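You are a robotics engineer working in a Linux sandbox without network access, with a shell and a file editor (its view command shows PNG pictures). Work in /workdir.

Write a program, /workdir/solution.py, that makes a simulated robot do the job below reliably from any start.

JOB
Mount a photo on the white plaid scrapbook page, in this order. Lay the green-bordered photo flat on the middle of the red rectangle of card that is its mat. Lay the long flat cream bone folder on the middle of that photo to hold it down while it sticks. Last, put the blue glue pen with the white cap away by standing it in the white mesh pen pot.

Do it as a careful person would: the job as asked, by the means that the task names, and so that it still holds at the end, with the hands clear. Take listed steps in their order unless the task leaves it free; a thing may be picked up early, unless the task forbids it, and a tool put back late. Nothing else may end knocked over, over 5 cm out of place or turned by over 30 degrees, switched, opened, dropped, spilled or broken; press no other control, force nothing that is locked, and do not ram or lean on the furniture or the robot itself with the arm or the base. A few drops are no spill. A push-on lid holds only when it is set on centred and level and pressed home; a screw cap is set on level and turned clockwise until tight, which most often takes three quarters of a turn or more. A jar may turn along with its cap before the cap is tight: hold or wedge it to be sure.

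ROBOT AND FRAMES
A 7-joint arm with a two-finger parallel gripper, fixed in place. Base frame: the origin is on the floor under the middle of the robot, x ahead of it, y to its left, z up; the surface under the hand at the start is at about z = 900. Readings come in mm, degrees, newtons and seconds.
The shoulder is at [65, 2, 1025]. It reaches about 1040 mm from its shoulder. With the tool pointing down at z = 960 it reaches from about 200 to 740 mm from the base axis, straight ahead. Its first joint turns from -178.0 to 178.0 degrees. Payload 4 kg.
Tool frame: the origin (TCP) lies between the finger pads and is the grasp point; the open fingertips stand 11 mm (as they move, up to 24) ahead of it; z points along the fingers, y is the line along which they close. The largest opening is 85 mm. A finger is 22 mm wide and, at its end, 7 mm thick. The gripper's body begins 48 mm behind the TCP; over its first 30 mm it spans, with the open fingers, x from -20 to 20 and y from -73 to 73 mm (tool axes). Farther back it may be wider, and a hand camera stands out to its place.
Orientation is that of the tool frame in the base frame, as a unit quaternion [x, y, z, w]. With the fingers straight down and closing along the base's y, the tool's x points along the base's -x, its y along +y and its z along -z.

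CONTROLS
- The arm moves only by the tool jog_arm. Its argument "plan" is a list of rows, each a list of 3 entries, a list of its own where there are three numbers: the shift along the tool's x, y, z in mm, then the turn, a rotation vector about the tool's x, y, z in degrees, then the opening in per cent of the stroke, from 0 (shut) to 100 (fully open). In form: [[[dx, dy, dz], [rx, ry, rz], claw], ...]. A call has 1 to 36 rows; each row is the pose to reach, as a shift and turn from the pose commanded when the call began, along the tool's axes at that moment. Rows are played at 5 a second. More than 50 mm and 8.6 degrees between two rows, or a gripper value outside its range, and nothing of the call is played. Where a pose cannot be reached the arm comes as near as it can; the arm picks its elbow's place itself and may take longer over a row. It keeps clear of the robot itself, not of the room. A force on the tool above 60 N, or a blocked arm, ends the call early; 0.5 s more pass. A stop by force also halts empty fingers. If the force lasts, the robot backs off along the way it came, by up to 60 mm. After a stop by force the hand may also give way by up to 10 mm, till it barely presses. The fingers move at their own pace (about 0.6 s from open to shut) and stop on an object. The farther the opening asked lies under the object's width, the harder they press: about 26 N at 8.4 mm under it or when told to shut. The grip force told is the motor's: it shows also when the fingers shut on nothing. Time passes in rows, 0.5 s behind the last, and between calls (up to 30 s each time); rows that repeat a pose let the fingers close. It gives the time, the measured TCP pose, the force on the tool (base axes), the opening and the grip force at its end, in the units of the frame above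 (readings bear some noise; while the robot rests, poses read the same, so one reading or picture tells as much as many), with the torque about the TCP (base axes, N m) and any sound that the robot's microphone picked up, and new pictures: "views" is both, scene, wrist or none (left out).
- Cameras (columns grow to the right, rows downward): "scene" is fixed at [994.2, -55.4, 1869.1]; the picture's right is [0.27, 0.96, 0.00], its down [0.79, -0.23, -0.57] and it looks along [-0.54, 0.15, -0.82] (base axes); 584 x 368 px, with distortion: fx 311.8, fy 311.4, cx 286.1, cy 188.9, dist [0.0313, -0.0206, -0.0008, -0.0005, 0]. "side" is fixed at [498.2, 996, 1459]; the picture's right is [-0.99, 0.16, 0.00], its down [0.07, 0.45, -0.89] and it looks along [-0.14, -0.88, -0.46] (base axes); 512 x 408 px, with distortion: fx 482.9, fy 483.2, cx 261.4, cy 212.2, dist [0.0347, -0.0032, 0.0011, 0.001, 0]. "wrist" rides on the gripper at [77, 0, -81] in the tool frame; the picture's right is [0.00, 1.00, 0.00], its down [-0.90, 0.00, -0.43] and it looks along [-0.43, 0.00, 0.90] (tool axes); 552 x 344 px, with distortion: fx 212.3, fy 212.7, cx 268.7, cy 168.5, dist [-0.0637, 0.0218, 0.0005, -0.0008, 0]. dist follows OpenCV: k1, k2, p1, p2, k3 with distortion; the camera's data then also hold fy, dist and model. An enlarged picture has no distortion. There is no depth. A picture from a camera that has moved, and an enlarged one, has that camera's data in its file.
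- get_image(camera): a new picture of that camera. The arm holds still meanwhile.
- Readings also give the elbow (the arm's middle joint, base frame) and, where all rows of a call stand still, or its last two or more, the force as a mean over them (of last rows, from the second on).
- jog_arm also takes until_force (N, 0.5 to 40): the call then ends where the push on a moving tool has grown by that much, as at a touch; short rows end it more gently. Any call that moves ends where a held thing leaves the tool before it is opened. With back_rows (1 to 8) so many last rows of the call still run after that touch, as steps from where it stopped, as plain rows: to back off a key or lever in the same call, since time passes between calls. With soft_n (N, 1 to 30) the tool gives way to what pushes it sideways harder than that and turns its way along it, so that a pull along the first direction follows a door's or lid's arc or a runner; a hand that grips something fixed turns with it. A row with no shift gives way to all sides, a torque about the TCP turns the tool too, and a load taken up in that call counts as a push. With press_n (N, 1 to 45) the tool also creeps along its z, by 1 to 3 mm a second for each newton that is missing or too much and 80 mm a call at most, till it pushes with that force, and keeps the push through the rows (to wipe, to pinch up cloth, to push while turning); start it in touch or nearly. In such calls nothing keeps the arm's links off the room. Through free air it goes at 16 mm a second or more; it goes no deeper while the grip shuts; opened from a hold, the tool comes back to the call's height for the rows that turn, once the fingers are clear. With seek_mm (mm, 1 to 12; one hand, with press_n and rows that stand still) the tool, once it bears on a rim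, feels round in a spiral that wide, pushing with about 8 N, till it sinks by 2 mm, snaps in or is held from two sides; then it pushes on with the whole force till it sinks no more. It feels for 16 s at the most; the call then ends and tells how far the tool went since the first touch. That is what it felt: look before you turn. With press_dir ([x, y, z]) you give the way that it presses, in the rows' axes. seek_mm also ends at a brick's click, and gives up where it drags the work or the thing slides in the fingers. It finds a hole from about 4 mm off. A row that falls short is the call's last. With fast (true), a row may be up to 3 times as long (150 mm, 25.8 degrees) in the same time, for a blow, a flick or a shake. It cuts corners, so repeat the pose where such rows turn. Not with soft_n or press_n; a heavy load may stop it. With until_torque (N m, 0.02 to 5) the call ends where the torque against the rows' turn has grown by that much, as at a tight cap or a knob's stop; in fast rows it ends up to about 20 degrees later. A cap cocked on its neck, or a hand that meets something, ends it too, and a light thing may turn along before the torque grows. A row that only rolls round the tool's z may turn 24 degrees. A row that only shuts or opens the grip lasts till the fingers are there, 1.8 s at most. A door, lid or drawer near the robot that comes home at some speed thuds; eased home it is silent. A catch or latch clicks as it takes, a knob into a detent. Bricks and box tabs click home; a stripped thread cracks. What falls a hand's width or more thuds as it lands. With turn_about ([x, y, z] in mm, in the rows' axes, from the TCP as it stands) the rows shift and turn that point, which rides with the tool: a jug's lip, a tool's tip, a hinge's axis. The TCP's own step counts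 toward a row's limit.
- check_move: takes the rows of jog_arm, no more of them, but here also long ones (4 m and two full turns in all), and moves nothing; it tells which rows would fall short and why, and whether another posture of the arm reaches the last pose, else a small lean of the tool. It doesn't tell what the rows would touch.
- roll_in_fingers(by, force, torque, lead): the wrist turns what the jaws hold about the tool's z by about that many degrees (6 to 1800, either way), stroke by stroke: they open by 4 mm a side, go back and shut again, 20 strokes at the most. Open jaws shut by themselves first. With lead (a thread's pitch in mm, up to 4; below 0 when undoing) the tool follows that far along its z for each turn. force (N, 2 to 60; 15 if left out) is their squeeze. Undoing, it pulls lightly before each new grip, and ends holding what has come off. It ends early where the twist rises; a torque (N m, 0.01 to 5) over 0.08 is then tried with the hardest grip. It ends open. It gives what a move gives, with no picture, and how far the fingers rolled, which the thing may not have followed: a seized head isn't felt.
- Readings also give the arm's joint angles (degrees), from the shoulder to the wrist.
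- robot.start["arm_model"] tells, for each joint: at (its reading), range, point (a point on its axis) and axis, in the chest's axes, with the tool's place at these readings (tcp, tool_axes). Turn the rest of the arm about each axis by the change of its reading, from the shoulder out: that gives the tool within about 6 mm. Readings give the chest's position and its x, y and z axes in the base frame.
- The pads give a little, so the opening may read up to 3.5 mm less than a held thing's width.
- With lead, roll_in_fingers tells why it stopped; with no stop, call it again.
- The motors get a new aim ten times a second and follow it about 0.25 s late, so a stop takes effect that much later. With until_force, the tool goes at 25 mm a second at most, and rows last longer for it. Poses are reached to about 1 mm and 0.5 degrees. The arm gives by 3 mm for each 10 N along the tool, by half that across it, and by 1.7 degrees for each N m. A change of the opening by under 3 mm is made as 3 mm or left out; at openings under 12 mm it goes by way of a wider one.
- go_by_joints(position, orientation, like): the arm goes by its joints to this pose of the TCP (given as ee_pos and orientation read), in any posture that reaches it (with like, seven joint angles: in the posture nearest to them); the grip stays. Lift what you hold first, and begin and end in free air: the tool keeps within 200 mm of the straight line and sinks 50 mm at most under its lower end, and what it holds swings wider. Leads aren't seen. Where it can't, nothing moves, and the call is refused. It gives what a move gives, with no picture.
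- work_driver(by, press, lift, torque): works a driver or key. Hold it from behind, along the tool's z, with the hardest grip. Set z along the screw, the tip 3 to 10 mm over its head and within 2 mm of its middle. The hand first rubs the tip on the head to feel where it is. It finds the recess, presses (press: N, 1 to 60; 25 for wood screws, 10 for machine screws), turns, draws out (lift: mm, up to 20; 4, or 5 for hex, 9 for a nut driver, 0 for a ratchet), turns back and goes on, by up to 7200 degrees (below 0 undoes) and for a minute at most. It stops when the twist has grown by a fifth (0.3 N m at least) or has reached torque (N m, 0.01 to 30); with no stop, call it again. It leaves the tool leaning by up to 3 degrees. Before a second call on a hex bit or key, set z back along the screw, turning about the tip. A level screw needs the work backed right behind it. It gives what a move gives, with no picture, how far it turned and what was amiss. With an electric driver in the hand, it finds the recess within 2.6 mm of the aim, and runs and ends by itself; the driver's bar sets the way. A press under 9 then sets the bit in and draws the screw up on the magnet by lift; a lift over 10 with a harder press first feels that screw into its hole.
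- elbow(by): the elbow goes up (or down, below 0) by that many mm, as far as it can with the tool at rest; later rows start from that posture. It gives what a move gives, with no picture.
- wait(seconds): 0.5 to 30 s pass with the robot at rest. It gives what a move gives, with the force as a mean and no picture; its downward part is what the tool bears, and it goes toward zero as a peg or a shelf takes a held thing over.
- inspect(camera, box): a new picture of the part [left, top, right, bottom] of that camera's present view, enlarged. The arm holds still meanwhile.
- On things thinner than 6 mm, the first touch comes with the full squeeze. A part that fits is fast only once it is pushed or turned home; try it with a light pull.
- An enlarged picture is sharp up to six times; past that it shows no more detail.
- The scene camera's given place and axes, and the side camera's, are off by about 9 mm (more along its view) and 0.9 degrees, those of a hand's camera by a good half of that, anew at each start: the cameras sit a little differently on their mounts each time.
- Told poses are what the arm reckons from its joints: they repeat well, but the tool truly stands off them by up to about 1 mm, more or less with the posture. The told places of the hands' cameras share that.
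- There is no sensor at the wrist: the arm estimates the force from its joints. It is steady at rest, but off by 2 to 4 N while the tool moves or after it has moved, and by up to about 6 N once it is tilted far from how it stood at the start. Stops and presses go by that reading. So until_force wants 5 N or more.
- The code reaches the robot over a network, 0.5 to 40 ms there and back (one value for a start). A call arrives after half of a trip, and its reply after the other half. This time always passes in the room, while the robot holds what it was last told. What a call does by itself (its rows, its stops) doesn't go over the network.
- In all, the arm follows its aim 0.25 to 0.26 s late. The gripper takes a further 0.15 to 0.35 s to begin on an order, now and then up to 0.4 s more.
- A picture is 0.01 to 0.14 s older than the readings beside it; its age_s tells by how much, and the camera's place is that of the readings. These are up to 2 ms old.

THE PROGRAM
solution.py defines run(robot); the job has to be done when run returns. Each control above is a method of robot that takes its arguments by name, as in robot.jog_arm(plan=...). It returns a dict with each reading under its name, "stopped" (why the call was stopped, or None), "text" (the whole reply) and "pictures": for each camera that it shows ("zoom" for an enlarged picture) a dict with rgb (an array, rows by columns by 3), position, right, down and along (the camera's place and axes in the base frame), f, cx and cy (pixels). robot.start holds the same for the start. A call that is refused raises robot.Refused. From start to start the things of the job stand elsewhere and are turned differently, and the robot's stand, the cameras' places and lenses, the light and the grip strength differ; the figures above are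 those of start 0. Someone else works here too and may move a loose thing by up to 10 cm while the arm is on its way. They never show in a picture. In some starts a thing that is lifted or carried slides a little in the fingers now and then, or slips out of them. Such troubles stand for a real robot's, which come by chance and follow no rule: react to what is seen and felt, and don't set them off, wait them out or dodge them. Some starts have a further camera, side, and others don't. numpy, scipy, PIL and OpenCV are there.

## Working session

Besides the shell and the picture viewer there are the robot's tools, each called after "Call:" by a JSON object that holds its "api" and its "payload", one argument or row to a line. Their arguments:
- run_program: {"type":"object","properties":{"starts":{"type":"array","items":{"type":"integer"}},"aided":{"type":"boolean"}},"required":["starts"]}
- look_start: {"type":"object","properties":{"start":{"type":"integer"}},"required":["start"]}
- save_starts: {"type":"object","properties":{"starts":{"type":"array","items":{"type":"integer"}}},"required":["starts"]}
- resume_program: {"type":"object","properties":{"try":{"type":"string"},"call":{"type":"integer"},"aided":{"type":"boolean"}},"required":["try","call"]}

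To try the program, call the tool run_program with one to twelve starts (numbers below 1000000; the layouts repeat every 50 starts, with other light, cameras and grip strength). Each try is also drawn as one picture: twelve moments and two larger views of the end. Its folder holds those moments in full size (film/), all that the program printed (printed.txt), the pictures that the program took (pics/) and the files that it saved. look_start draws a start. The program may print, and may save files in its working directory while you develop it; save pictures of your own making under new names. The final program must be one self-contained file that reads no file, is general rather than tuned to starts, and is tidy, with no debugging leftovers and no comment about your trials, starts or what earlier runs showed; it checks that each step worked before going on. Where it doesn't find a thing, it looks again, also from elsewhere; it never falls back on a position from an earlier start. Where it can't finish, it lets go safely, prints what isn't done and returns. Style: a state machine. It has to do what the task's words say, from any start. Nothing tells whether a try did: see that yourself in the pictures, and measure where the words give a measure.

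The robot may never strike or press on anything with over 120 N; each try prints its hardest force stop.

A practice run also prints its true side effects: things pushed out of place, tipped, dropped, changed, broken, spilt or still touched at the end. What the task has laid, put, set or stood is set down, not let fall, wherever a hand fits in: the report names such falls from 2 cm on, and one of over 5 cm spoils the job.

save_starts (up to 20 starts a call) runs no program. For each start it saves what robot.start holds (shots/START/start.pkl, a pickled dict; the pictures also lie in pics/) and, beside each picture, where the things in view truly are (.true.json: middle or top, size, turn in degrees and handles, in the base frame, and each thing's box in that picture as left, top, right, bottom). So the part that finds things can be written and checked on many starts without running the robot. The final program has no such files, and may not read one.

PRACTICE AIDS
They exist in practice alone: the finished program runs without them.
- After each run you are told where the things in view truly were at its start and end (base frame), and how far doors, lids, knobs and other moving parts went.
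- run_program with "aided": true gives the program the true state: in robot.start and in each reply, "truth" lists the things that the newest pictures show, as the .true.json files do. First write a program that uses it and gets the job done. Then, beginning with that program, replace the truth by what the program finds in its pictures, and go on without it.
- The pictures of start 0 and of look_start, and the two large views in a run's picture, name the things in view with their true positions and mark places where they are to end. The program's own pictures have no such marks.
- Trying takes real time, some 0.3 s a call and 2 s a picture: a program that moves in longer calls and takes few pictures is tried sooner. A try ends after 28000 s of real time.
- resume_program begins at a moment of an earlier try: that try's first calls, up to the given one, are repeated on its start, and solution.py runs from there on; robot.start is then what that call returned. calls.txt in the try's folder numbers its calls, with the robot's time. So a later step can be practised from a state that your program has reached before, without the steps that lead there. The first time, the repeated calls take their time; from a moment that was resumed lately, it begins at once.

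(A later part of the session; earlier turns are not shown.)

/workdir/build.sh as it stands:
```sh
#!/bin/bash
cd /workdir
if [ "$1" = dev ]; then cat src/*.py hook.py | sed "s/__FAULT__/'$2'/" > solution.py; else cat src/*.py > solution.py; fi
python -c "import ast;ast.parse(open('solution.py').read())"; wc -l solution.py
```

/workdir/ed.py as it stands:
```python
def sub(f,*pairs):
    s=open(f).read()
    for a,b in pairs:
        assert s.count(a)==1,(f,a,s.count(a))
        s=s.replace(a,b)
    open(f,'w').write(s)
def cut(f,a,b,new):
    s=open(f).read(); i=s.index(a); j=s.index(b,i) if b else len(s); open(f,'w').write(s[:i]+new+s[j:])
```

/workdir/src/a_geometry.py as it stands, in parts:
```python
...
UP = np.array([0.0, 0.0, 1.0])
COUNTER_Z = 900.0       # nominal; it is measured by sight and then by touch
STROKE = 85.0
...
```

Call:
{"api": "run_program", "payload": {
  "starts": [104,115,102,112,101,116,121,110,128,137],
  "aided": true
}}

```text
start 104: the program ran to its end; ended at 235 s after 113 calls; force stops 0; side effects: none; picture: runs/027_start104/film.png
truly, at the start (base frame, mm): green matted photo middle [320.0, -20.0, 900.0], its own corners [[271.0, 47.0, 900.0], [280.0, -93.0, 900.0], [369.0, -87.0, 900.0], [360.0, 53.0, 900.0]], 100% lying open; red matted photo middle [685.0, -5.0, 903.0], its own corners [[642.0, -76.0, 903.0], [767.0, -14.0, 903.0], [728.0, 66.0, 903.0], [602.0, 4.0, 903.0]], 100% lying open; bone folder middle [178.0, 34.0, 903.0], turned -86.0 degrees; glue pen middle [682.0, -297.0, 909.0], turned -84.0 degrees; pen pot middle [306.0, 186.0, 949.0], turned -11.0 degrees; tape gun cover middle [285.0, -388.0, 934.0], turned to -0.0 degrees (shut 0.0, open 120.0); adhesive roll middle [311.0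, -359.0, 910.0], turned 0.0 degrees; tape gun middle [292.0, -422.0, 915.0], turned 0.0 degrees; paper bell middle [549.0, -223.0, 905.0], turned 0.0 degrees; round paper ornament middle [558.0, -140.0, 905.0], turned 0.0 degrees; tape gun roller middle [393.0, -441.0, 919.0], turned to 0.0 degrees (shut 0.0, open 360.0); striped paper ornament middle [570.0, -181.0, 905.0], turned 1.0 degrees; tape gun trigger middle [230.0, -472.0, 917.0], slid to -0.0 (shut 0.0, open 6.0); chipboard tag middle [472.0, -480.0, 901.0], turned -91.0 degrees; plaid scrapbook page middle [650.0, -100.0, 903.0], its own corners [[497.0, -252.0, 903.0], [802.0, -252.0, 903.0], [802.0, 52.0, 903.0], [498.0, 53.0, 903.0]], 100% lying open
truly, at the end (base frame, mm): green matted photo middle [687.0, -9.0, 904.0], its own corners [[730.0, 62.0, 904.0], [604.0, 1.0, 904.0], [643.0, -79.0, 904.0], [769.0, -18.0, 904.0]], 100% lying open; red matted photo middle [687.0, -8.0, 903.0], its own corners [[643.0, -78.0, 903.0], [769.0, -17.0, 903.0], [731.0, 63.0, 903.0], [605.0, 2.0, 903.0]], 100% lying open; bone folder middle [686.0, -7.0, 907.0], turned 26.0 degrees; glue pen middle [305.0, 165.0, 964.0], turned 0.0 degrees; pen pot middle [306.0, 186.0, 949.0], turned -11.0 degrees; pen cap middle [305.0, 154.0, 1012.0], turned 0.0 degrees; top drawer middle [407.0, 350.0, 779.0], slid to 0.0 (shut 0.0, open 475.0); rubber roller middle [480.0, 560.0, 916.0], turned to 0.0 degrees (shut 0.0, open 360.0); journaling card middle [600.0, 360.0, 900.0], its own corners [[567.0, 413.0, 900.0], [558.0, 314.0, 900.0], [633.0, 307.0, 900.0], [642.0, 406.0, 900.0]], 100% lying open
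truly, parts that move: tape gun cover turns from 0 (shut) to 120 (open) degrees: -0 at the start, -0 to -0 on the way, -0 at the end; tape gun roller turns from 0 (shut) to 360 (open) degrees: 0 at the start, 0 to 0 on the way, 0 at the end; tape gun trigger slides from 0 (shut) to 6 (open) mm: -0 at the start, -0 to -0 on the way, -0 at the end; top drawer slides from 0 (shut) to 475 (open) mm: 0 at the start, 0 to 0 on the way, 0 at the end; embosser lever turns from 0 (shut) to 30 (open) degrees: -0 at the start, -0 to -0 on the way, -0 at the end; rubber roller turns from 0 (shut) to 360 (open) degrees: 0 at the start, 0 to 0 on the way, 0 at the end; left cupboard door turns from 0 (shut) to 108 (open) degrees: 0 at the start, 0 to 0 on the way, 0 at the end
All done.

start 115: the program ran to its end; ended at 230 s after 112 calls; force stops 0; side effects: none; picture: runs/027_start115/film.png
truly, at the start (base frame, mm): green matted photo middle [370.0, -20.0, 900.0], its own corners [[321.0, 47.0, 900.0], [330.0, -93.0, 900.0], [419.0, -87.0, 900.0], [410.0, 53.0, 900.0]], 100% lying open; red matted photo middle [735.0, -5.0, 903.0], its own corners [[692.0, -76.0, 903.0], [817.0, -14.0, 903.0], [778.0, 66.0, 903.0], [652.0, 4.0, 903.0]], 100% lying open; bone folder middle [397.0, 71.0, 903.0], turned 180.0 degrees; glue pen middle [732.0, -297.0, 909.0], turned -84.0 degrees; pen pot middle [312.0, 247.0, 949.0], turned -132.0 degrees; round paper ornament middle [608.0, -140.0, 905.0], turned 0.0 degrees; striped paper ornament middle [620.0, -182.0, 905.0], turned 1.0 degrees; paper bell middle [599.0, -223.0, 905.0], turned 0.0 degrees; plaid scrapbook page middle [700.0, -100.0, 903.0], its own corners [[547.0, -252.0, 903.0], [852.0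, -253.0, 903.0], [852.0, 52.0, 903.0], [548.0, 52.0, 903.0]], 100% lying open
truly, at the end (base frame, mm): green matted photo middle [736.0, -4.0, 904.0], its own corners [[779.0, 66.0, 904.0], [653.0, 5.0, 904.0], [692.0, -75.0, 904.0], [818.0, -14.0, 904.0]], 100% lying open; red matted photo middle [735.0, -5.0, 903.0], its own corners [[692.0, -76.0, 903.0], [817.0, -14.0, 903.0], [778.0, 66.0, 903.0], [652.0, 4.0, 903.0]], 100% lying open; bone folder middle [736.0, -2.0, 907.0], turned -154.0 degrees; glue pen middle [310.0, 225.0, 965.0], turned 0.0 degrees; pen pot middle [312.0, 247.0, 949.0], turned -132.0 degrees; pen cap middle [310.0, 215.0, 1012.0], turned 0.0 degrees; rubber roller middle [530.0, 560.0, 916.0], turned to 0.0 degrees (shut 0.0, open 360.0); journaling card middle [650.0, 360.0, 900.0], its own corners [[617.0, 413.0, 900.0], [608.0, 313.0, 900.0], [684.0, 307.0, 900.0], [692.0, 406.0, 900.0]], 100% lying open
truly, parts that move: tape gun cover turns from 0 (shut) to 120 (open) degrees: -0 at the start, -0 to -0 on the way, -0 at the end; tape gun trigger slides from 0 (shut) to 6 (open) mm: -0 at the start, -0 to -0 on the way, -0 at the end; tape gun roller turns from 0 (shut) to 360 (open) degrees: 0 at the start, 0 to 0 on the way, 0 at the end; rubber roller turns from 0 (shut) to 360 (open) degrees: 0 at the start, 0 to 0 on the way, 0 at the end
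All done.

start 102: the program ran to its end; ended at 317 s after 178 calls; force stops 0; side effects: none; picture: runs/027_start102/film.png
truly, at the start (base frame, mm): green matted photo middle [370.0, -20.0, 900.0], its own corners [[321.0, 47.0, 900.0], [330.0, -93.0, 900.0], [419.0, -87.0, 900.0], [410.0, 53.0, 900.0]], 100% lying open; red matted photo middle [735.0, -5.0, 903.0], its own corners [[692.0, -76.0, 903.0], [817.0, -14.0, 903.0], [778.0, 66.0, 903.0], [652.0, 4.0, 903.0]], 100% lying open; bone folder middle [300.0, 239.0, 903.0], turned -89.0 degrees; glue pen middle [732.0, -297.0, 909.0], turned -84.0 degrees; pen pot middle [379.0, 295.0, 949.0], turned -64.0 degrees; adhesive roll middle [361.0, -359.0, 910.0], turned 0.0 degrees; tape gun cover middle [335.0, -388.0, 934.0], turned to -0.0 degrees (shut 0.0, open 120.0); bow tail middle [584.0, -220.0, 906.0]; tape gun middle [341.0, -422.0, 915.0], turned 0.0 degrees; paper bell middle [599.0, -223.0, 905.0], turned 0.0 degrees; round paper ornament middle [608.0, -140.0, 905.0], turned 0.0 degrees; striped paper ornament middle [620.0, -182.0, 905.0], turned 1.0 degrees; tape gun roller middle [443.0, -441.0, 919.0], turned to 0.0 degrees (shut 0.0, open 360.0); tape gun trigger middle [280.0, -473.0, 917.0], slid to -0.0 (shut 0.0, open 6.0)
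truly, at the end (base frame, mm): green matted photo middle [733.0, -4.0, 904.0], its own corners [[774.0, 69.0, 904.0], [651.0, 3.0, 904.0], [693.0, -76.0, 904.0], [816.0, -10.0, 904.0]], 100% lying open; red matted photo middle [732.0, -2.0, 903.0], its own corners [[691.0, -74.0, 903.0], [815.0, -10.0, 903.0], [774.0, 69.0, 903.0], [650.0, 5.0, 903.0]], 100% lying open; bone folder middle [736.0, -7.0, 907.0], turned -153.0 degrees; glue pen middle [380.0, 272.0, 965.0], turned -165.0 degrees; pen pot middle [379.0, 295.0, 949.0], turned -64.0 degrees; pen cap middle [383.0, 264.0, 1012.0], turned -165.0 degrees; rubber roller middle [530.0, 560.0, 916.0], turned to 0.0 degrees (shut 0.0, open 360.0); journaling card middle [650.0, 360.0, 900.0], its own corners [[617.0, 413.0, 900.0], [608.0, 313.0, 900.0], [684.0, 307.0, 900.0], [692.0, 406.0, 900.0]], 100% lying open; brayer roller middle [601.0, 559.0, 910.0], turned -90.0 degrees
truly, parts that move: tape gun cover turns from 0 (shut) to 120 (open) degrees: -0 at the start, -0 to -0 on the way, -0 at the end; tape gun roller turns from 0 (shut) to 360 (open) degrees: 0 at the start, 0 to 0 on the way, 0 at the end; tape gun trigger slides from 0 (shut) to 6 (open) mm: -0 at the start, -0 to -0 on the way, -0 at the end; rubber roller turns from 0 (shut) to 360 (open) degrees: 0 at the start, 0 to 0 on the way, 0 at the end
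LAY_FOLDER: stopped in row 30: the held thing left the tool; the commanded pose is now the measured one
LAY_FOLDER: stopped in row 5: the held thing left the tool; the commanded pose is now the measured one
STAND_PEN: stopped in row 4: the held thing left the tool; the commanded pose is now the measured one
All done.

start 112: the program ran to its end; ended at 228 s after 112 calls; force stops 0; side effects: none; picture: runs/027_start112/film.png
truly, at the start (base frame, mm): green matted photo middle [370.0, 30.0, 900.0], its own corners [[321.0, 97.0, 900.0], [330.0, -43.0, 900.0], [419.0, -37.0, 900.0], [410.0, 103.0, 900.0]], 100% lying open; red matted photo middle [735.0, 45.0, 903.0], its own corners [[692.0, -26.0, 903.0], [817.0, 36.0, 903.0], [778.0, 116.0, 903.0], [652.0, 54.0, 903.0]], 100% lying open; bone folder middle [267.0, 316.0, 903.0], turned 92.0 degrees; glue pen middle [732.0, -247.0, 909.0], turned -84.0 degrees; pen pot middle [358.0, 324.0, 949.0], turned -49.0 degrees; adhesive roll middle [361.0, -309.0, 910.0], turned 0.0 degrees; bow tail middle [584.0, -170.0, 906.0]; tape gun cover middle [335.0, -338.0, 934.0], turned to -0.0 degrees (shut 0.0, open 120.0); round paper ornament middle [608.0, -90.0, 905.0], turned 0.0 degrees; paper bell middle [599.0, -173.0, 905.0], turned 0.0 degrees; striped paper ornament middle [620.0, -132.0, 905.0], turned 1.0 degrees; bow tail middle [625.0, -152.0, 904.0]; tape gun middle [341.0, -372.0, 915.0], turned 0.0 degrees; bow loop middle [649.0, -102.0, 904.0]; bow tail middle [621.0, -205.0, 903.0]; bow loop middle [633.0, -188.0, 904.0]
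truly, at the end (base frame, mm): green matted photo middle [734.0, 45.0, 904.0], its own corners [[778.0, 116.0, 904.0], [652.0, 54.0, 904.0], [691.0, -26.0, 904.0], [817.0, 36.0, 904.0]], 100% lying open; red matted photo middle [735.0, 45.0, 903.0], its own corners [[692.0, -26.0, 903.0], [817.0, 36.0, 903.0], [778.0, 116.0, 903.0], [652.0, 54.0, 903.0]], 100% lying open; bone folder middle [736.0, 45.0, 907.0], turned 26.0 degrees; glue pen middle [358.0, 302.0, 965.0], turned 2.0 degrees; pen pot middle [358.0, 324.0, 949.0], turned -49.0 degrees; pen cap middle [358.0, 292.0, 1012.0], turned 2.0 degrees; rubber roller middle [530.0, 610.0, 916.0], turned to 0.0 degrees (shut 0.0, open 360.0); top drawer middle [457.0, 400.0, 779.0], slid to 0.0 (shut 0.0, open 475.0); journaling card middle [650.0, 410.0, 900.0], its own corners [[617.0, 463.0, 900.0], [608.0, 363.0, 900.0], [684.0, 357.0, 900.0], [692.0, 456.0, 900.0]], 100% lying open; brayer roller middle [601.0, 609.0, 910.0], turned -90.0 degrees
truly, parts that move: tape gun cover turns from 0 (shut) to 120 (open) degrees: -0 at the start, -0 to -0 on the way, -0 at the end; tape gun trigger slides from 0 (shut) to 6 (open) mm: -0 at the start, -0 to -0 on the way, -0 at the end; rubber roller turns from 0 (shut) to 360 (open) degrees: 0 at the start, 0 to 0 on the way, 0 at the end; top drawer slides from 0 (shut) to 475 (open) mm: 0 at the start, 0 to 0 on the way, 0 at the end; left cupboard door turns from 0 (shut) to 108 (open) degrees: 0 at the start, 0 to 0 on the way, 0 at the end; second drawer slides from 0 (shut) to 475 (open) mm: 0 at the start, 0 to 0 on the way, 0 at the end
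All done.

start 101: the program ran to its end; ended at 224 s after 112 calls; force stops 0; side effects: none; picture: runs/027_start101/film.png
truly, at the start (base frame, mm): green matted photo middle [320.0, 80.0, 900.0], its own corners [[271.0, 147.0, 900.0], [280.0, 7.0, 900.0], [369.0, 13.0, 900.0], [360.0, 153.0, 900.0]], 100% lying open; red matted photo middle [685.0, 95.0, 903.0], its own corners [[642.0, 24.0, 903.0], [767.0, 86.0, 903.0], [728.0, 166.0, 903.0], [602.0, 104.0, 903.0]], 100% lying open; bone folder middle [333.0, 300.0, 903.0], turned 88.0 degrees; glue pen middle [682.0, -197.0, 909.0], turned -84.0 degrees; pen pot middle [238.0, 279.0, 949.0], turned -77.0 degrees; tape gun cover middle [285.0, -288.0, 934.0], turned to -0.0 degrees (shut 0.0, open 120.0); adhesive roll middle [311.0, -259.0, 910.0], turned 0.0 degrees; bow tail middle [534.0, -120.0, 906.0]; paper bell middle [549.0, -123.0, 905.0], turned 0.0 degrees; tape gun middle [291.0, -322.0, 915.0], turned 0.0 degrees; tape gun roller middle [393.0, -341.0, 919.0], turned to 0.0 degrees (shut 0.0, open 360.0); round paper ornament middle [558.0, -40.0, 905.0], turned 0.0 degrees; striped paper ornament middle [570.0, -82.0, 905.0], turned 1.0 degrees; bow tail middle [575.0, -102.0, 904.0]; bow tail middle [571.0, -155.0, 903.0]; tape gun trigger middle [230.0, -373.0, 917.0], slid to -0.0 (shut 0.0, open 6.0)
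truly, at the end (base frame, mm): green matted photo middle [684.0, 96.0, 904.0], its own corners [[727.0, 166.0, 904.0], [601.0, 105.0, 904.0], [640.0, 25.0, 904.0], [766.0, 86.0, 904.0]], 100% lying open; red matted photo middle [685.0, 95.0, 903.0], its own corners [[642.0, 24.0, 903.0], [767.0, 86.0, 903.0], [728.0, 166.0, 903.0], [602.0, 104.0, 903.0]], 100% lying open; bone folder middle [684.0, 96.0, 907.0], turned -155.0 degrees; glue pen middle [243.0, 257.0, 965.0], turned 22.0 degrees; pen pot middle [238.0, 279.0, 949.0], turned -77.0 degrees; pen cap middle [246.0, 247.0, 1012.0], turned 22.0 degrees
truly, parts that move: tape gun cover turns from 0 (shut) to 120 (open) degrees: -0 at the start, -0 to -0 on the way, -0 at the end; tape gun roller turns from 0 (shut) to 360 (open) degrees: 0 at the start, 0 to 0 on the way, 0 at the end; tape gun trigger slides from 0 (shut) to 6 (open) mm: -0 at the start, -0 to -0 on the way, -0 at the end; rubber roller turns from 0 (shut) to 360 (open) degrees: 0 at the start, 0 to 0 on the way, 0 at the end; embosser lever turns from 0 (shut) to 30 (open) degrees: -0 at the start, -0 to -0 on the way, -0 at the end
All done.

start 116: the program ran to its end; ended at 241 s after 113 calls; force stops 0; side effects: none; picture: runs/027_start116/film.png
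truly, at the start (base frame, mm): green matted photo middle [320.0, -20.0, 900.0], its own corners [[271.0, 47.0, 900.0], [280.0, -93.0, 900.0], [369.0, -87.0, 900.0], [360.0, 53.0, 900.0]], 100% lying open; red matted photo middle [685.0, -5.0, 903.0], its own corners [[642.0, -76.0, 903.0], [767.0, -14.0, 903.0], [728.0, 66.0, 903.0], [602.0, 4.0, 903.0]], 100% lying open; bone folder middle [239.0, 241.0, 903.0], turned -95.0 degrees; glue pen middle [682.0, -297.0, 909.0], turned -84.0 degrees; pen pot middle [357.0, 232.0, 949.0], turned 144.0 degrees; round paper ornament middle [558.0, -140.0, 905.0], turned 0.0 degrees; striped paper ornament middle [570.0, -182.0, 905.0], turned 1.0 degrees; plaid scrapbook page middle [650.0, -100.0, 903.0], its own corners [[497.0, -252.0, 903.0], [802.0, -253.0, 903.0], [802.0, 52.0, 903.0], [498.0, 52.0, 903.0]], 100% lying open
truly, at the end (base frame, mm): green matted photo middle [685.0, -6.0, 904.0], its own corners [[727.0, 65.0, 904.0], [602.0, 3.0, 904.0], [642.0, -77.0, 904.0], [767.0, -15.0, 904.0]], 100% lying open; red matted photo middle [685.0, -5.0, 903.0], its own corners [[642.0, -76.0, 903.0], [767.0, -14.0, 903.0], [728.0, 66.0, 903.0], [602.0, 4.0, 903.0]], 100% lying open; bone folder middle [685.0, -7.0, 907.0], turned 27.0 degrees; glue pen middle [355.0, 209.0, 965.0], turned 0.0 degrees; pen pot middle [357.0, 232.0, 949.0], turned 144.0 degrees; pen cap middle [355.0, 200.0, 1012.0], turned 0.0 degrees; rubber roller middle [480.0, 560.0, 916.0], turned to 0.0 degrees (shut 0.0, open 360.0); journaling card middle [600.0, 360.0, 900.0], its own corners [[567.0, 413.0, 900.0], [558.0, 313.0, 900.0], [634.0, 307.0, 900.0], [642.0, 406.0, 900.0]], 100% lying open; brayer roller middle [551.0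, 559.0, 910.0], turned -90.0 degrees
truly, parts that move: tape gun cover turns from 0 (shut) to 120 (open) degrees: -0 at the start, -0 to -0 on the way, -0 at the end; tape gun roller turns from 0 (shut) to 360 (open) degrees: 0 at the start, 0 to 0 on the way, 0 at the end; rubber roller turns from 0 (shut) to 360 (open) degrees: 0 at the start, 0 to 0 on the way, 0 at the end; embosser lever turns from 0 (shut) to 30 (open) degrees: -0 at the start, -0 to -0 on the way, -0 at the end; tape gun trigger slides from 0 (shut) to 6 (open) mm: -0 at the start, -0 to -0 on the way, -0 at the end
All done.

start 121: the program ran to its end; ended at 237 s after 113 calls; force stops 0; side effects: none; picture: runs/027_start121/film.png
truly, at the start (base frame, mm): green matted photo middle [370.0, 30.0, 900.0], its own corners [[321.0, 97.0, 900.0], [330.0, -43.0, 900.0], [419.0, -37.0, 900.0], [410.0, 103.0, 900.0]], 100% lying open; red matted photo middle [735.0, 45.0, 903.0], its own corners [[692.0, -26.0, 903.0], [817.0, 36.0, 903.0], [778.0, 116.0, 903.0], [652.0, 54.0, 903.0]], 100% lying open; bone folder middle [240.0, 268.0, 903.0], turned -90.0 degrees; glue pen middle [732.0, -247.0, 909.0], turned -84.0 degrees; pen pot middle [394.0, 224.0, 949.0], turned -110.0 degrees; round paper ornament middle [608.0, -90.0, 905.0], turned 0.0 degrees; bow tail middle [584.0, -170.0, 906.0]; striped paper ornament middle [620.0, -132.0, 905.0], turned 1.0 degrees; paper bell middle [599.0, -173.0, 905.0], turned 0.0 degrees
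truly, at the end (base frame, mm): green matted photo middle [735.0, 43.0, 904.0], its own corners [[778.0, 114.0, 904.0], [653.0, 52.0, 904.0], [692.0, -28.0, 904.0], [818.0, 35.0, 904.0]], 100% lying open; red matted photo middle [735.0, 44.0, 903.0], its own corners [[692.0, -27.0, 903.0], [818.0, 35.0, 903.0], [778.0, 115.0, 903.0], [653.0, 53.0, 903.0]], 100% lying open; bone folder middle [735.0, 44.0, 907.0], turned 26.0 degrees; glue pen middle [394.0, 203.0, 964.0], turned 1.0 degrees; pen pot middle [394.0, 224.0, 949.0], turned -110.0 degrees; pen cap middle [394.0, 192.0, 1012.0], turned 1.0 degrees; journaling card middle [650.0, 410.0, 900.0], its own corners [[617.0, 463.0, 900.0], [608.0, 363.0, 900.0], [684.0, 357.0, 900.0], [692.0, 456.0, 900.0]], 100% lying open; rubber roller middle [530.0, 610.0, 916.0], turned to 0.0 degrees (shut 0.0, open 360.0)
truly, parts that move: tape gun cover turns from 0 (shut) to 120 (open) degrees: -0 at the start, -0 to -0 on the way, -0 at the end; tape gun trigger slides from 0 (shut) to 6 (open) mm: -0 at the start, -0 to -0 on the way, -0 at the end; tape gun roller turns from 0 (shut) to 360 (open) degrees: 0 at the start, 0 to 0 on the way, 0 at the end; rubber roller turns from 0 (shut) to 360 (open) degrees: 0 at the start, 0 to 0 on the way, 0 at the end; embossing die slides from 0 (shut) to 12 (open) mm: -0 at the start, -0 to -0 on the way, -0 at the end; embosser lever turns from 0 (shut) to 30 (open) degrees: -0 at the start, -0 to -0 on the way, -0 at the end
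All done.

start 110: the program ran to its end; ended at 263 s after 131 calls; force stops 0; side effects: none; picture: runs/027_start110/film.png
truly, at the start (base frame, mm): green matted photo middle [370.0, 180.0, 900.0], its own corners [[321.0, 247.0, 900.0], [331.0, 107.0, 900.0], [419.0, 113.0, 900.0], [410.0, 253.0, 900.0]], 100% lying open; red matted photo middle [735.0, 195.0, 903.0], its own corners [[692.0, 124.0, 903.0], [817.0, 186.0, 903.0], [778.0, 266.0, 903.0], [652.0, 204.0, 903.0]], 100% lying open; bone folder middle [221.0, 440.0, 903.0], turned -90.0 degrees; glue pen middle [732.0, -97.0, 909.0], turned -84.0 degrees; pen pot middle [358.0, 509.0, 949.0], turned 23.0 degrees; round paper ornament middle [608.0, 60.0, 905.0], turned 0.0 degrees; bow tail middle [584.0, -20.0, 906.0]; adhesive roll middle [361.0, -159.0, 910.0], turned 0.0 degrees; paper bell middle [599.0, -23.0, 905.0], turned 0.0 degrees; tape gun cover middle [335.0, -188.0, 934.0], turned to -0.0 degrees (shut 0.0, open 120.0); striped paper ornament middle [620.0, 18.0, 905.0], turned 1.0 degrees; bow tail middle [625.0, -2.0, 904.0]; bow tail middle [621.0, -55.0, 903.0]; bow loop middle [633.0, -38.0, 904.0]; tape gun middle [342.0, -222.0, 915.0], turned 0.0 degrees; plaid scrapbook page middle [700.0, 100.0, 903.0], its own corners [[547.0, -52.0, 903.0], [852.0, -53.0, 903.0], [852.0, 252.0, 903.0], [548.0, 252.0, 903.0]], 100% lying open
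truly, at the end (base frame, mm): green matted photo middle [735.0, 193.0, 904.0], its own corners [[778.0, 263.0, 904.0], [652.0, 202.0, 904.0], [691.0, 122.0, 904.0], [817.0, 183.0, 904.0]], 100% lying open; red matted photo middle [735.0, 195.0, 903.0], its own corners [[692.0, 124.0, 903.0], [817.0, 186.0, 903.0], [778.0, 266.0, 903.0], [652.0, 204.0, 903.0]], 100% lying open; bone folder middle [735.0, 193.0, 907.0], turned 25.0 degrees; glue pen middle [336.0, 512.0, 964.0], turned -99.0 degrees; pen pot middle [358.0, 509.0, 949.0], turned 23.0 degrees; pen cap middle [326.0, 513.0, 1012.0], turned -99.0 degrees; journaling card middle [650.0, 560.0, 900.0], its own corners [[617.0, 613.0, 900.0], [608.0, 513.0, 900.0], [684.0, 507.0, 900.0], [692.0, 606.0, 900.0]], 100% lying open; top drawer middle [457.0, 550.0, 779.0], slid to 0.0 (shut 0.0, open 475.0); rubber roller middle [530.0, 760.0, 916.0], turned to 0.0 degrees (shut 0.0, open 360.0); brayer roller middle [601.0, 759.0, 910.0], turned -90.0 degrees
truly, parts that move: tape gun cover turns from 0 (shut) to 120 (open) degrees: -0 at the start, -0 to -0 on the way, -0 at the end; tape gun trigger slides from 0 (shut) to 6 (open) mm: -0 at the start, -0 to -0 on the way, -0 at the end; tape gun roller turns from 0 (shut) to 360 (open) degrees: 0 at the start, 0 to 0 on the way, 0 at the end; top drawer slides from 0 (shut) to 475 (open) mm: 0 at the start, 0 to 0 on the way, 0 at the end; left cupboard door turns from 0 (shut) to 108 (open) degrees: 0 at the start, 0 to 0 on the way, 0 at the end; second drawer slides from 0 (shut) to 475 (open) mm: 0 at the start, 0 to 0 on the way, 0 at the end; rubber roller turns from 0 (shut) to 360 (open) degrees: 0 at the start, 0 to 0 on the way, 0 at the end
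LAY_FOLDER: stopped in row 30: the held thing left the tool; the commanded pose is now the measured one
All done.

start 128: the program ran to its end; ended at 322 s after 175 calls; force stops 0; side effects: none; picture: runs/027_start128/film.png
truly, at the start (base frame, mm): green matted photo middle [320.0, 30.0, 900.0], its own corners [[271.0, 97.0, 900.0], [280.0, -43.0, 900.0], [369.0, -37.0, 900.0], [360.0, 103.0, 900.0]], 100% lying open; red matted photo middle [685.0, 45.0, 903.0], its own corners [[642.0, -26.0, 903.0], [767.0, 36.0, 903.0], [728.0, 116.0, 903.0], [602.0, 54.0, 903.0]], 100% lying open; bone folder middle [185.0, 208.0, 903.0], turned -103.0 degrees; glue pen middle [682.0, -247.0, 909.0], turned -84.0 degrees; pen pot middle [322.0, 462.0, 949.0], turned 152.0 degrees
truly, at the end (base frame, mm): green matted photo middle [683.0, 46.0, 904.0], its own corners [[726.0, 117.0, 904.0], [601.0, 54.0, 904.0], [641.0, -26.0, 904.0], [766.0, 37.0, 904.0]], 100% lying open; red matted photo middle [685.0, 45.0, 903.0], its own corners [[642.0, -26.0, 903.0], [767.0, 36.0, 903.0], [728.0, 116.0, 903.0], [602.0, 54.0, 903.0]], 100% lying open; bone folder middle [684.0, 44.0, 907.0], turned -154.0 degrees; glue pen middle [318.0, 441.0, 964.0], turned -47.0 degrees; pen pot middle [322.0, 462.0, 949.0], turned 152.0 degrees; pen cap middle [316.0, 431.0, 1012.0], turned -47.0 degrees; rubber roller middle [480.0, 610.0, 916.0], turned to 0.0 degrees (shut 0.0, open 360.0); brayer roller middle [551.0, 609.0, 910.0], turned -90.0 degrees; journaling card middle [600.0, 410.0, 900.0], its own corners [[567.0, 463.0, 900.0], [558.0, 363.0, 900.0], [634.0, 357.0, 900.0], [642.0, 456.0, 900.0]], 100% lying open; top drawer middle [407.0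, 400.0, 779.0], slid to 0.0 (shut 0.0, open 475.0)
truly, parts that move: tape gun cover turns from 0 (shut) to 120 (open) degrees: -0 at the start, -0 to -0 on the way, -0 at the end; rubber roller turns from 0 (shut) to 360 (open) degrees: 0 at the start, 0 to 0 on the way, 0 at the end; top drawer slides from 0 (shut) to 475 (open) mm: 0 at the start, 0 to 0 on the way, 0 at the end; embosser lever turns from 0 (shut) to 30 (open) degrees: -0 at the start, -0 to -0 on the way, -0 at the end; embossing die slides from 0 (shut) to 12 (open) mm: -0 at the start, -0 to -0 on the way, -0 at the end
PICK_FOLDER: the bone folder isn't in the fingers
LAY_FOLDER: stopped in row 13: the held thing left the tool; the commanded pose is now the measured one
STAND_PEN: stopped in row 6: the held thing left the tool; the commanded pose is now the measured one
All done.

start 137: the program ran to its end; ended at 251 s after 126 calls; force stops 0; side effects: none; picture: runs/027_start137/film.png
truly, at the start (base frame, mm): green matted photo middle [370.0, 30.0, 900.0], its own corners [[321.0, 97.0, 900.0], [330.0, -43.0, 900.0], [419.0, -37.0, 900.0], [410.0, 103.0, 900.0]], 100% lying open; red matted photo middle [735.0, 45.0, 903.0], its own corners [[692.0, -26.0, 903.0], [817.0, 36.0, 903.0], [778.0, 116.0, 903.0], [652.0, 54.0, 903.0]], 100% lying open; bone folder middle [233.0, 194.0, 903.0], turned 91.0 degrees; glue pen middle [732.0, -247.0, 909.0], turned -84.0 degrees; pen pot middle [331.0, 511.0, 949.0], turned 140.0 degrees; round paper ornament middle [608.0, -90.0, 905.0], turned 0.0 degrees; journaling card middle [650.0, 410.0, 900.0], its own corners [[617.0, 463.0, 900.0], [608.0, 363.0, 900.0], [684.0, 357.0, 900.0], [692.0, 456.0,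 900.0]], 100% lying open
truly, at the end (base frame, mm): green matted photo middle [736.0, 45.0, 904.0], its own corners [[779.0, 116.0, 904.0], [654.0, 53.0, 904.0], [694.0, -26.0, 904.0], [819.0, 37.0, 904.0]], 100% lying open; red matted photo middle [734.0, 46.0, 903.0], its own corners [[691.0, -25.0, 903.0], [816.0, 38.0, 903.0], [776.0, 117.0, 903.0], [651.0, 54.0, 903.0]], 100% lying open; bone folder middle [737.0, 44.0, 907.0], turned 27.0 degrees; glue pen middle [331.0, 489.0, 965.0], turned 1.0 degrees; pen pot middle [331.0, 511.0, 949.0], turned 140.0 degrees; pen cap middle [331.0, 479.0, 1012.0], turned 1.0 degrees; rubber roller middle [530.0, 610.0, 916.0], turned to 0.0 degrees (shut 0.0, open 360.0); brayer roller middle [601.0, 609.0, 910.0], turned -90.0 degrees
truly, parts that move: tape gun cover turns from 0 (shut) to 120 (open) degrees: -0 at the start, -0 to -0 on the way, -0 at the end; tape gun trigger slides from 0 (shut) to 6 (open) mm: -0 at the start, -0 to -0 on the way, -0 at the end; tape gun roller turns from 0 (shut) to 360 (open) degrees: 0 at the start, 0 to 0 on the way, 0 at the end; rubber roller turns from 0 (shut) to 360 (open) degrees: 0 at the start, 0 to 0 on the way, 0 at the end; top drawer slides from 0 (shut) to 475 (open) mm: 0 at the start, 0 to 0 on the way, 0 at the end
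PICK_FOLDER: the bone folder is no longer where it was
All done.
```

```bash
cd /workdir; python s.py 027 | cut -c1-150; grep -B22 -A6 "EXC Setback(\"the bone folder isn't in" runs/027_start128/log.txt | cut -c1-170
```

```text
027_start101 S sl pi ca la cP pF lF cF fN pN rN fN tc sN cN
027_start102 S sl pi ca la cP pF lF cF pF lF cF pF lF cF fN pN rN fN tc sN cN fN tc sN cN
     lF EXC Setback('stopped in row 30: the held thing left the tool; the commanded pose is now the measured one')
     pF truth moved red matted photo [735.0, -6.0, 903.0] -> [734.0, -5.0, 903.0] None None
     lF EXC Setback('stopped in row 5: the held thing left the tool; the commanded pose is now the measured one')
     pF truth moved green matted photo [735.0, -7.0, 904.0] -> [733.0, -4.0, 904.0] None None
     pF truth moved red matted photo [734.0, -5.0, 903.0] -> [732.0, -2.0, 903.0] None None
     cF find bone folder 1 [733.9, -10.7, 903.7] -152.7 s0.90 err -2.1 -3.7 0.3
     sN truth moved glue pen [392.0, -155.0, 907.0] -> [420.0, -153.0, 907.0] -180.0 90
     sN EXC Setback('stopped in row 4: the held thing left the tool; the commanded pose is now the measured one')
     fN find glue pen 1 [421.5, -150.6, 906.7] 90.3 s0.95 err -0.5 7.9 -179.7
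027_start104 S sl pi ca la cP pF lF cF fN pN rN fN tc sN cN
     sl find bone folder 1 [175.1, 57.2, 900.0] 94.5 s0.79 err -2.9 23.2 -179.5
     lF INHAND bone folder [ 3.9  0.5 27.5] -> [ 4.4 -1.6 28.2]
     rN INHAND glue pen [-1.8 -1.9 20.1] -> [-1.9  0.4 19.4]
     rN INHAND pen cap [45.1 -1.7 31.6] -> [45.3  0.5 32.2]
     fN #89 go_by_joints REFUSED it found no way there; nothing moved
     sN INHAND glue pen [32.9 -0.1 59.1] -> [31.7  1.  60.4]
027_start110 S sl pi ca la cP pF lF cF pF lF cF fN pN rN fN tc sN cN
     lF EXC Setback('stopped in row 30: the held thing left the tool; the commanded pose is now the measured one')
     lF INHAND bone folder [-8.9 -1.5 20.3] -> [-7.4 -1.  21.4]
     rN INHAND glue pen [ 0.2 -1.5 19.3] -> [-1.7 -0.1 19.9]
     rN INHAND pen cap [47.9 -1.7 26.7] -> [45.8 -0.3 27.2]
     sN INHAND glue pen [34.8  0.7 60.5] -> [33.6  1.3 58.7]
027_start112 S sl pi ca la cP pF lF cF fN pN rN fN tc sN cN
027_start115 S sl pi ca la cP pF lF cF fN pN rN fN tc sN cN
027_start116 S sl pi ca la cP pF lF cF fN pN rN fN tc sN cN
     fN #89 go_by_joints REFUSED it found no way there; nothing moved
027_start121 S sl pi ca la cP pF lF cF fN pN rN fN tc sN cN
     pF find pen pot 1 [399.1, 220.3, 900.0] 0.0 s0.58 err 5.1 -3.7 0.0
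     pF find pen pot 1 [400.1, 219.3, 900.0] 0.0 s0.54 err 6.1 -4.7 0.0
027_start128 S sl pi ca la cP pF pF lF cF pF lF cF fN pN rN fN tc sN cN fN tc sN cN
     sl find bone folder 1 [186.5, 219.2, 900.0] 76.8 s0.54 err 1.5 11.2 179.8
     pF truth moved bone folder [185.0, 208.0, 903.0] -> [202.0, 261.0, 903.0] -103.0 0
     pF confirm bone folder [193.2, 219.5, 900.0] -102.2 s0.47 err -8.8 -41.5 0.8
     pF truth moved bone folder [202.0, 261.0, 903.0] -> [199.0, 262.0, 903.0] -105.0 0
     pF EXC Setback("the bone folder isn't in the fingers")
     lF EXC Setback('stopped in row 13: the held thing left the tool; the commanded pose is now the measured one')
     sN truth moved glue pen [362.0, -104.0, 907.0] -> [353.0, -94.0, 907.0] -2.0 90
     sN EXC Setback('stopped in row 6: the held thing left the tool; the commanded pose is now the measured one')
027_start137 S sl pi ca la cP pF pF lF cF fN pN rN fN tc sN cN
     sl find bone folder 1 [223.6, 60.8, 900.0] 91.4 s0.32 err -9.4 -133.2 0.4
     pF truth moved bone folder [233.0, 194.0, 903.0] -> [294.0, 119.0, 903.0] 91.0 0
     pF confirm bone folder [234.3, 193.5, 900.0] 89.5 s0.15 err -59.7 74.5 -1.5
     pF EXC Setback('the bone folder is no longer where it was')
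     find photo 1 [683.0, 44.8, 903.7] 26.5 s0.84 err -0.0 -1.2 -0.2
PICK_FOLDER
  #41 go_by t98 [157.8, 164.4, 1090.1] F [-1.8, -1.8, 0.2] w 85.3 q [59, -37, 0, 125, 0, 66, 0]  
  #42 get_image
     find bone folder 1 [184.5, 206.9, 900.0] -102.7 s1.00 err -0.5 -1.1 0.3
     find pen pot 1 [223.8, 345.1, 900.0] 0.0 s0.36 err -98.2 -116.9 0.0
  #43 go_by t108 [185.5, 210.3, 1089.7] F [0.1, -0.4, -1.6] w 85.3 q [55, -1, -6, 101, 2, 90, -164]  
  #44 jog_a2 t110 [185.4, 210.3, 1089.6] F [0.1, -0.4, -1.6] w 41.6 q [55, -1, -6, 101, 2, 90, -164]  
  #45 jog_a3 t110 [184.8, 210.3, 1032.1] F [1.0, -0.2, -1.5] w 41.6 q [54, 0, -7, 109, 2, 79, -165]  
  #46 get_image
     confirm bone folder [185.0, 208.0, 900.0] -102.6 s1.00 err -0.0 0.0 0.4
  #47 jog_a2 t112 [184.7, 210.3, 998.2] F [0.4, 0.0, 2.0] w 41.6 q [54, 2, -7, 114, 2, 73, -166]  
  #48 get_image
     confirm bone folder [185.4, 207.9, 900.0] -102.7 s1.00 err 0.4 -0.1 0.3
     truth moved bone folder [185.0, 208.0, 903.0] -> [202.0, 261.0, 903.0] -103.0 0
  #49 jog_a5 t113 [183.3, 200.2, 932.1] F [-1.8, 0.5, 1.0] w 41.6 q [59, 6, -2, 124, 3, 58, -166]  
  #50 jog_a14 t116 [183.3, 200.4, 923.9] F [-0.8, -0.7, 0.8] w 41.6 q [59, 7, -2, 125, 3, 57, -166] stopped in row 9: the force on the tool changed by as much as was aske
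  #51 jog_a1 t116 [183.1, 200.2, 926.2] F [-1.3, -0.3, -0.8] w 41.6 q [59, 7, -2, 124, 3, 57, -166]  
  #52 get_image
     confirm bone folder [193.2, 219.5, 900.0] -102.2 s0.47 err -8.8 -41.5 0.8
     truth moved bone folder [202.0, 261.0, 903.0] -> [199.0, 262.0, 903.0] -105.0 0
  #53 jog_a2 t118 [183.0, 199.7, 925.7] F [-1.1, 0.9, 0.2] w 11.9 q [59, 7, -2, 124, 3, 57, -166]  
  EXC Setback("the bone folder isn't in the fingers")
  #54 jog_a2 t119 [183.0, 199.7, 925.7] F [-0.9, 1.8, -1.3] w 29.7 q [59, 7, -2, 124, 3, 57, -166]  
  #55 jog_a8 t121 [183.4, 199.7, 1090.9] F [-0.7, 1.7, -1.7] w 29.7 q [58, -3, -3, 102, 2, 90, -164]  
PICK_FOLDER
  #56 jog_a2 t123 [183.2, 200.1, 1090.0] F [-0.6, 1.6, -2.1] w 84.8 q [58, -3, -3, 102, 2, 90, -164]  
  #57 go_by t132 [157.2, 157.2, 1090.1] F [-1.3, -1.0, -1.0] w 84.8 q [59, -38, 0, 125, 0, 67, 0]  
  #58 get_image
```

```bash
cd /workdir && python - <<'EOF'
from ed import *
sub('src/a_geometry.py',('# nominal; it is measured by sight and then by touch','# nominal, until it has been measured by touch'))
EOF
./build.sh && cp solution.py final_v1.py
grep -n -i -E "truth|open\(|pickle|json|start [0-9]|trial|debug|todo|imwrite|sleep" solution.py; grep -n "print(" solution.py; grep -n "#" solution.py | grep -v -- "-----" | cut -c1-150; tail -5 solution.py; python -c "import solution; print('imports ok')"
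```

```text
1380 solution.py
1092:                print(f"{state.name}: {setback}")
1096:        print("Not done: " + "; ".join(self.to_do.values()) if self.to_do else "All done.")
1129:            print(f"The hand can't get clear: {setback}")
1270:        print("The photo lies askew on the page; sliding it there would drag the page along.")
19:COUNTER_Z = 900.0       # nominal, until it has been measured by touch
21:CAMERA_PLACE = np.array([77.0, 0.0, -81.0])      # of the wrist camera, in tool axes
142:FEATURES = {            # of the logarithms of red, green and blue, so that exposure cancels out
305:# At each point of an outline a feature falls, in the way of the normal, by at least `drop`.
307:# At the points of a fill a feature lies between `low` and `high`, and within `spread` of its median;
308:# its mean step from point to point is under `grain`.
311:# A shape is sought over `period` of turn, lies `rise` above the counter and counts as seen from `sure` on.
317:PEN_FOOT, PEN_TOP, PEN_WIDTH = -66.0, 66.0, 13.4        # along the pen, from its middle toward the cap
319:PAGE_RISE = 3.4                                         # the mat's top above the counter
510:        taken = (regions != regions[0, 0]).astype(np.uint8)     # what is cut off from the edge is part of a thing
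542:        self.limits[3] = 15, self.limits[3, 1] + 4      # a straight elbow has no reach to spare
693:HEADROOM, HEADROOM_OVER_PEN = 190.0, 260.0      # for the hand to swing in, without and with the pen in the pot
695:            ((420, 380, 250), 30, 0), ((300, 250, 280), 200, 0)]        # place, heading and lean
865:SLIDE_WIDTH = 34.0      # the opening with which two fingertips drag the photo
866:OVERHANG = 29.0         # of the middle of the photo's short side, beyond the counter's edge
867:BITE = 18.0             # how far the fingers reach onto the photo
870:# The fingertips' height over the mat and their lead on the flat photo's place, as its far end settles.
872:RELEASE_CREEP = 6.0     # how much farther the photo's end lies after the release than it seems before
1053:# Where to go on after a setback, once the hand is empty and clear.
1066:MOST_VISITS = 10        # to any one state
1079:        self.held = None        # the shape in the fingers
1080:        self.grasp = None       # the tool's pose when they shut on it
1081:        self.transfer = None    # the plan for a thing that has been taken up and not yet set down
1082:        self.rests = []         # where the pen may be laid for a new grip
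1083:        self.pen_side = 0.0     # the heading toward which it leans in the pot
1098:    # ---- what the states share
1171:    # ---- the states
        return State.FIND_PEN


def run(robot):
    Job(robot).run()
imports ok
```

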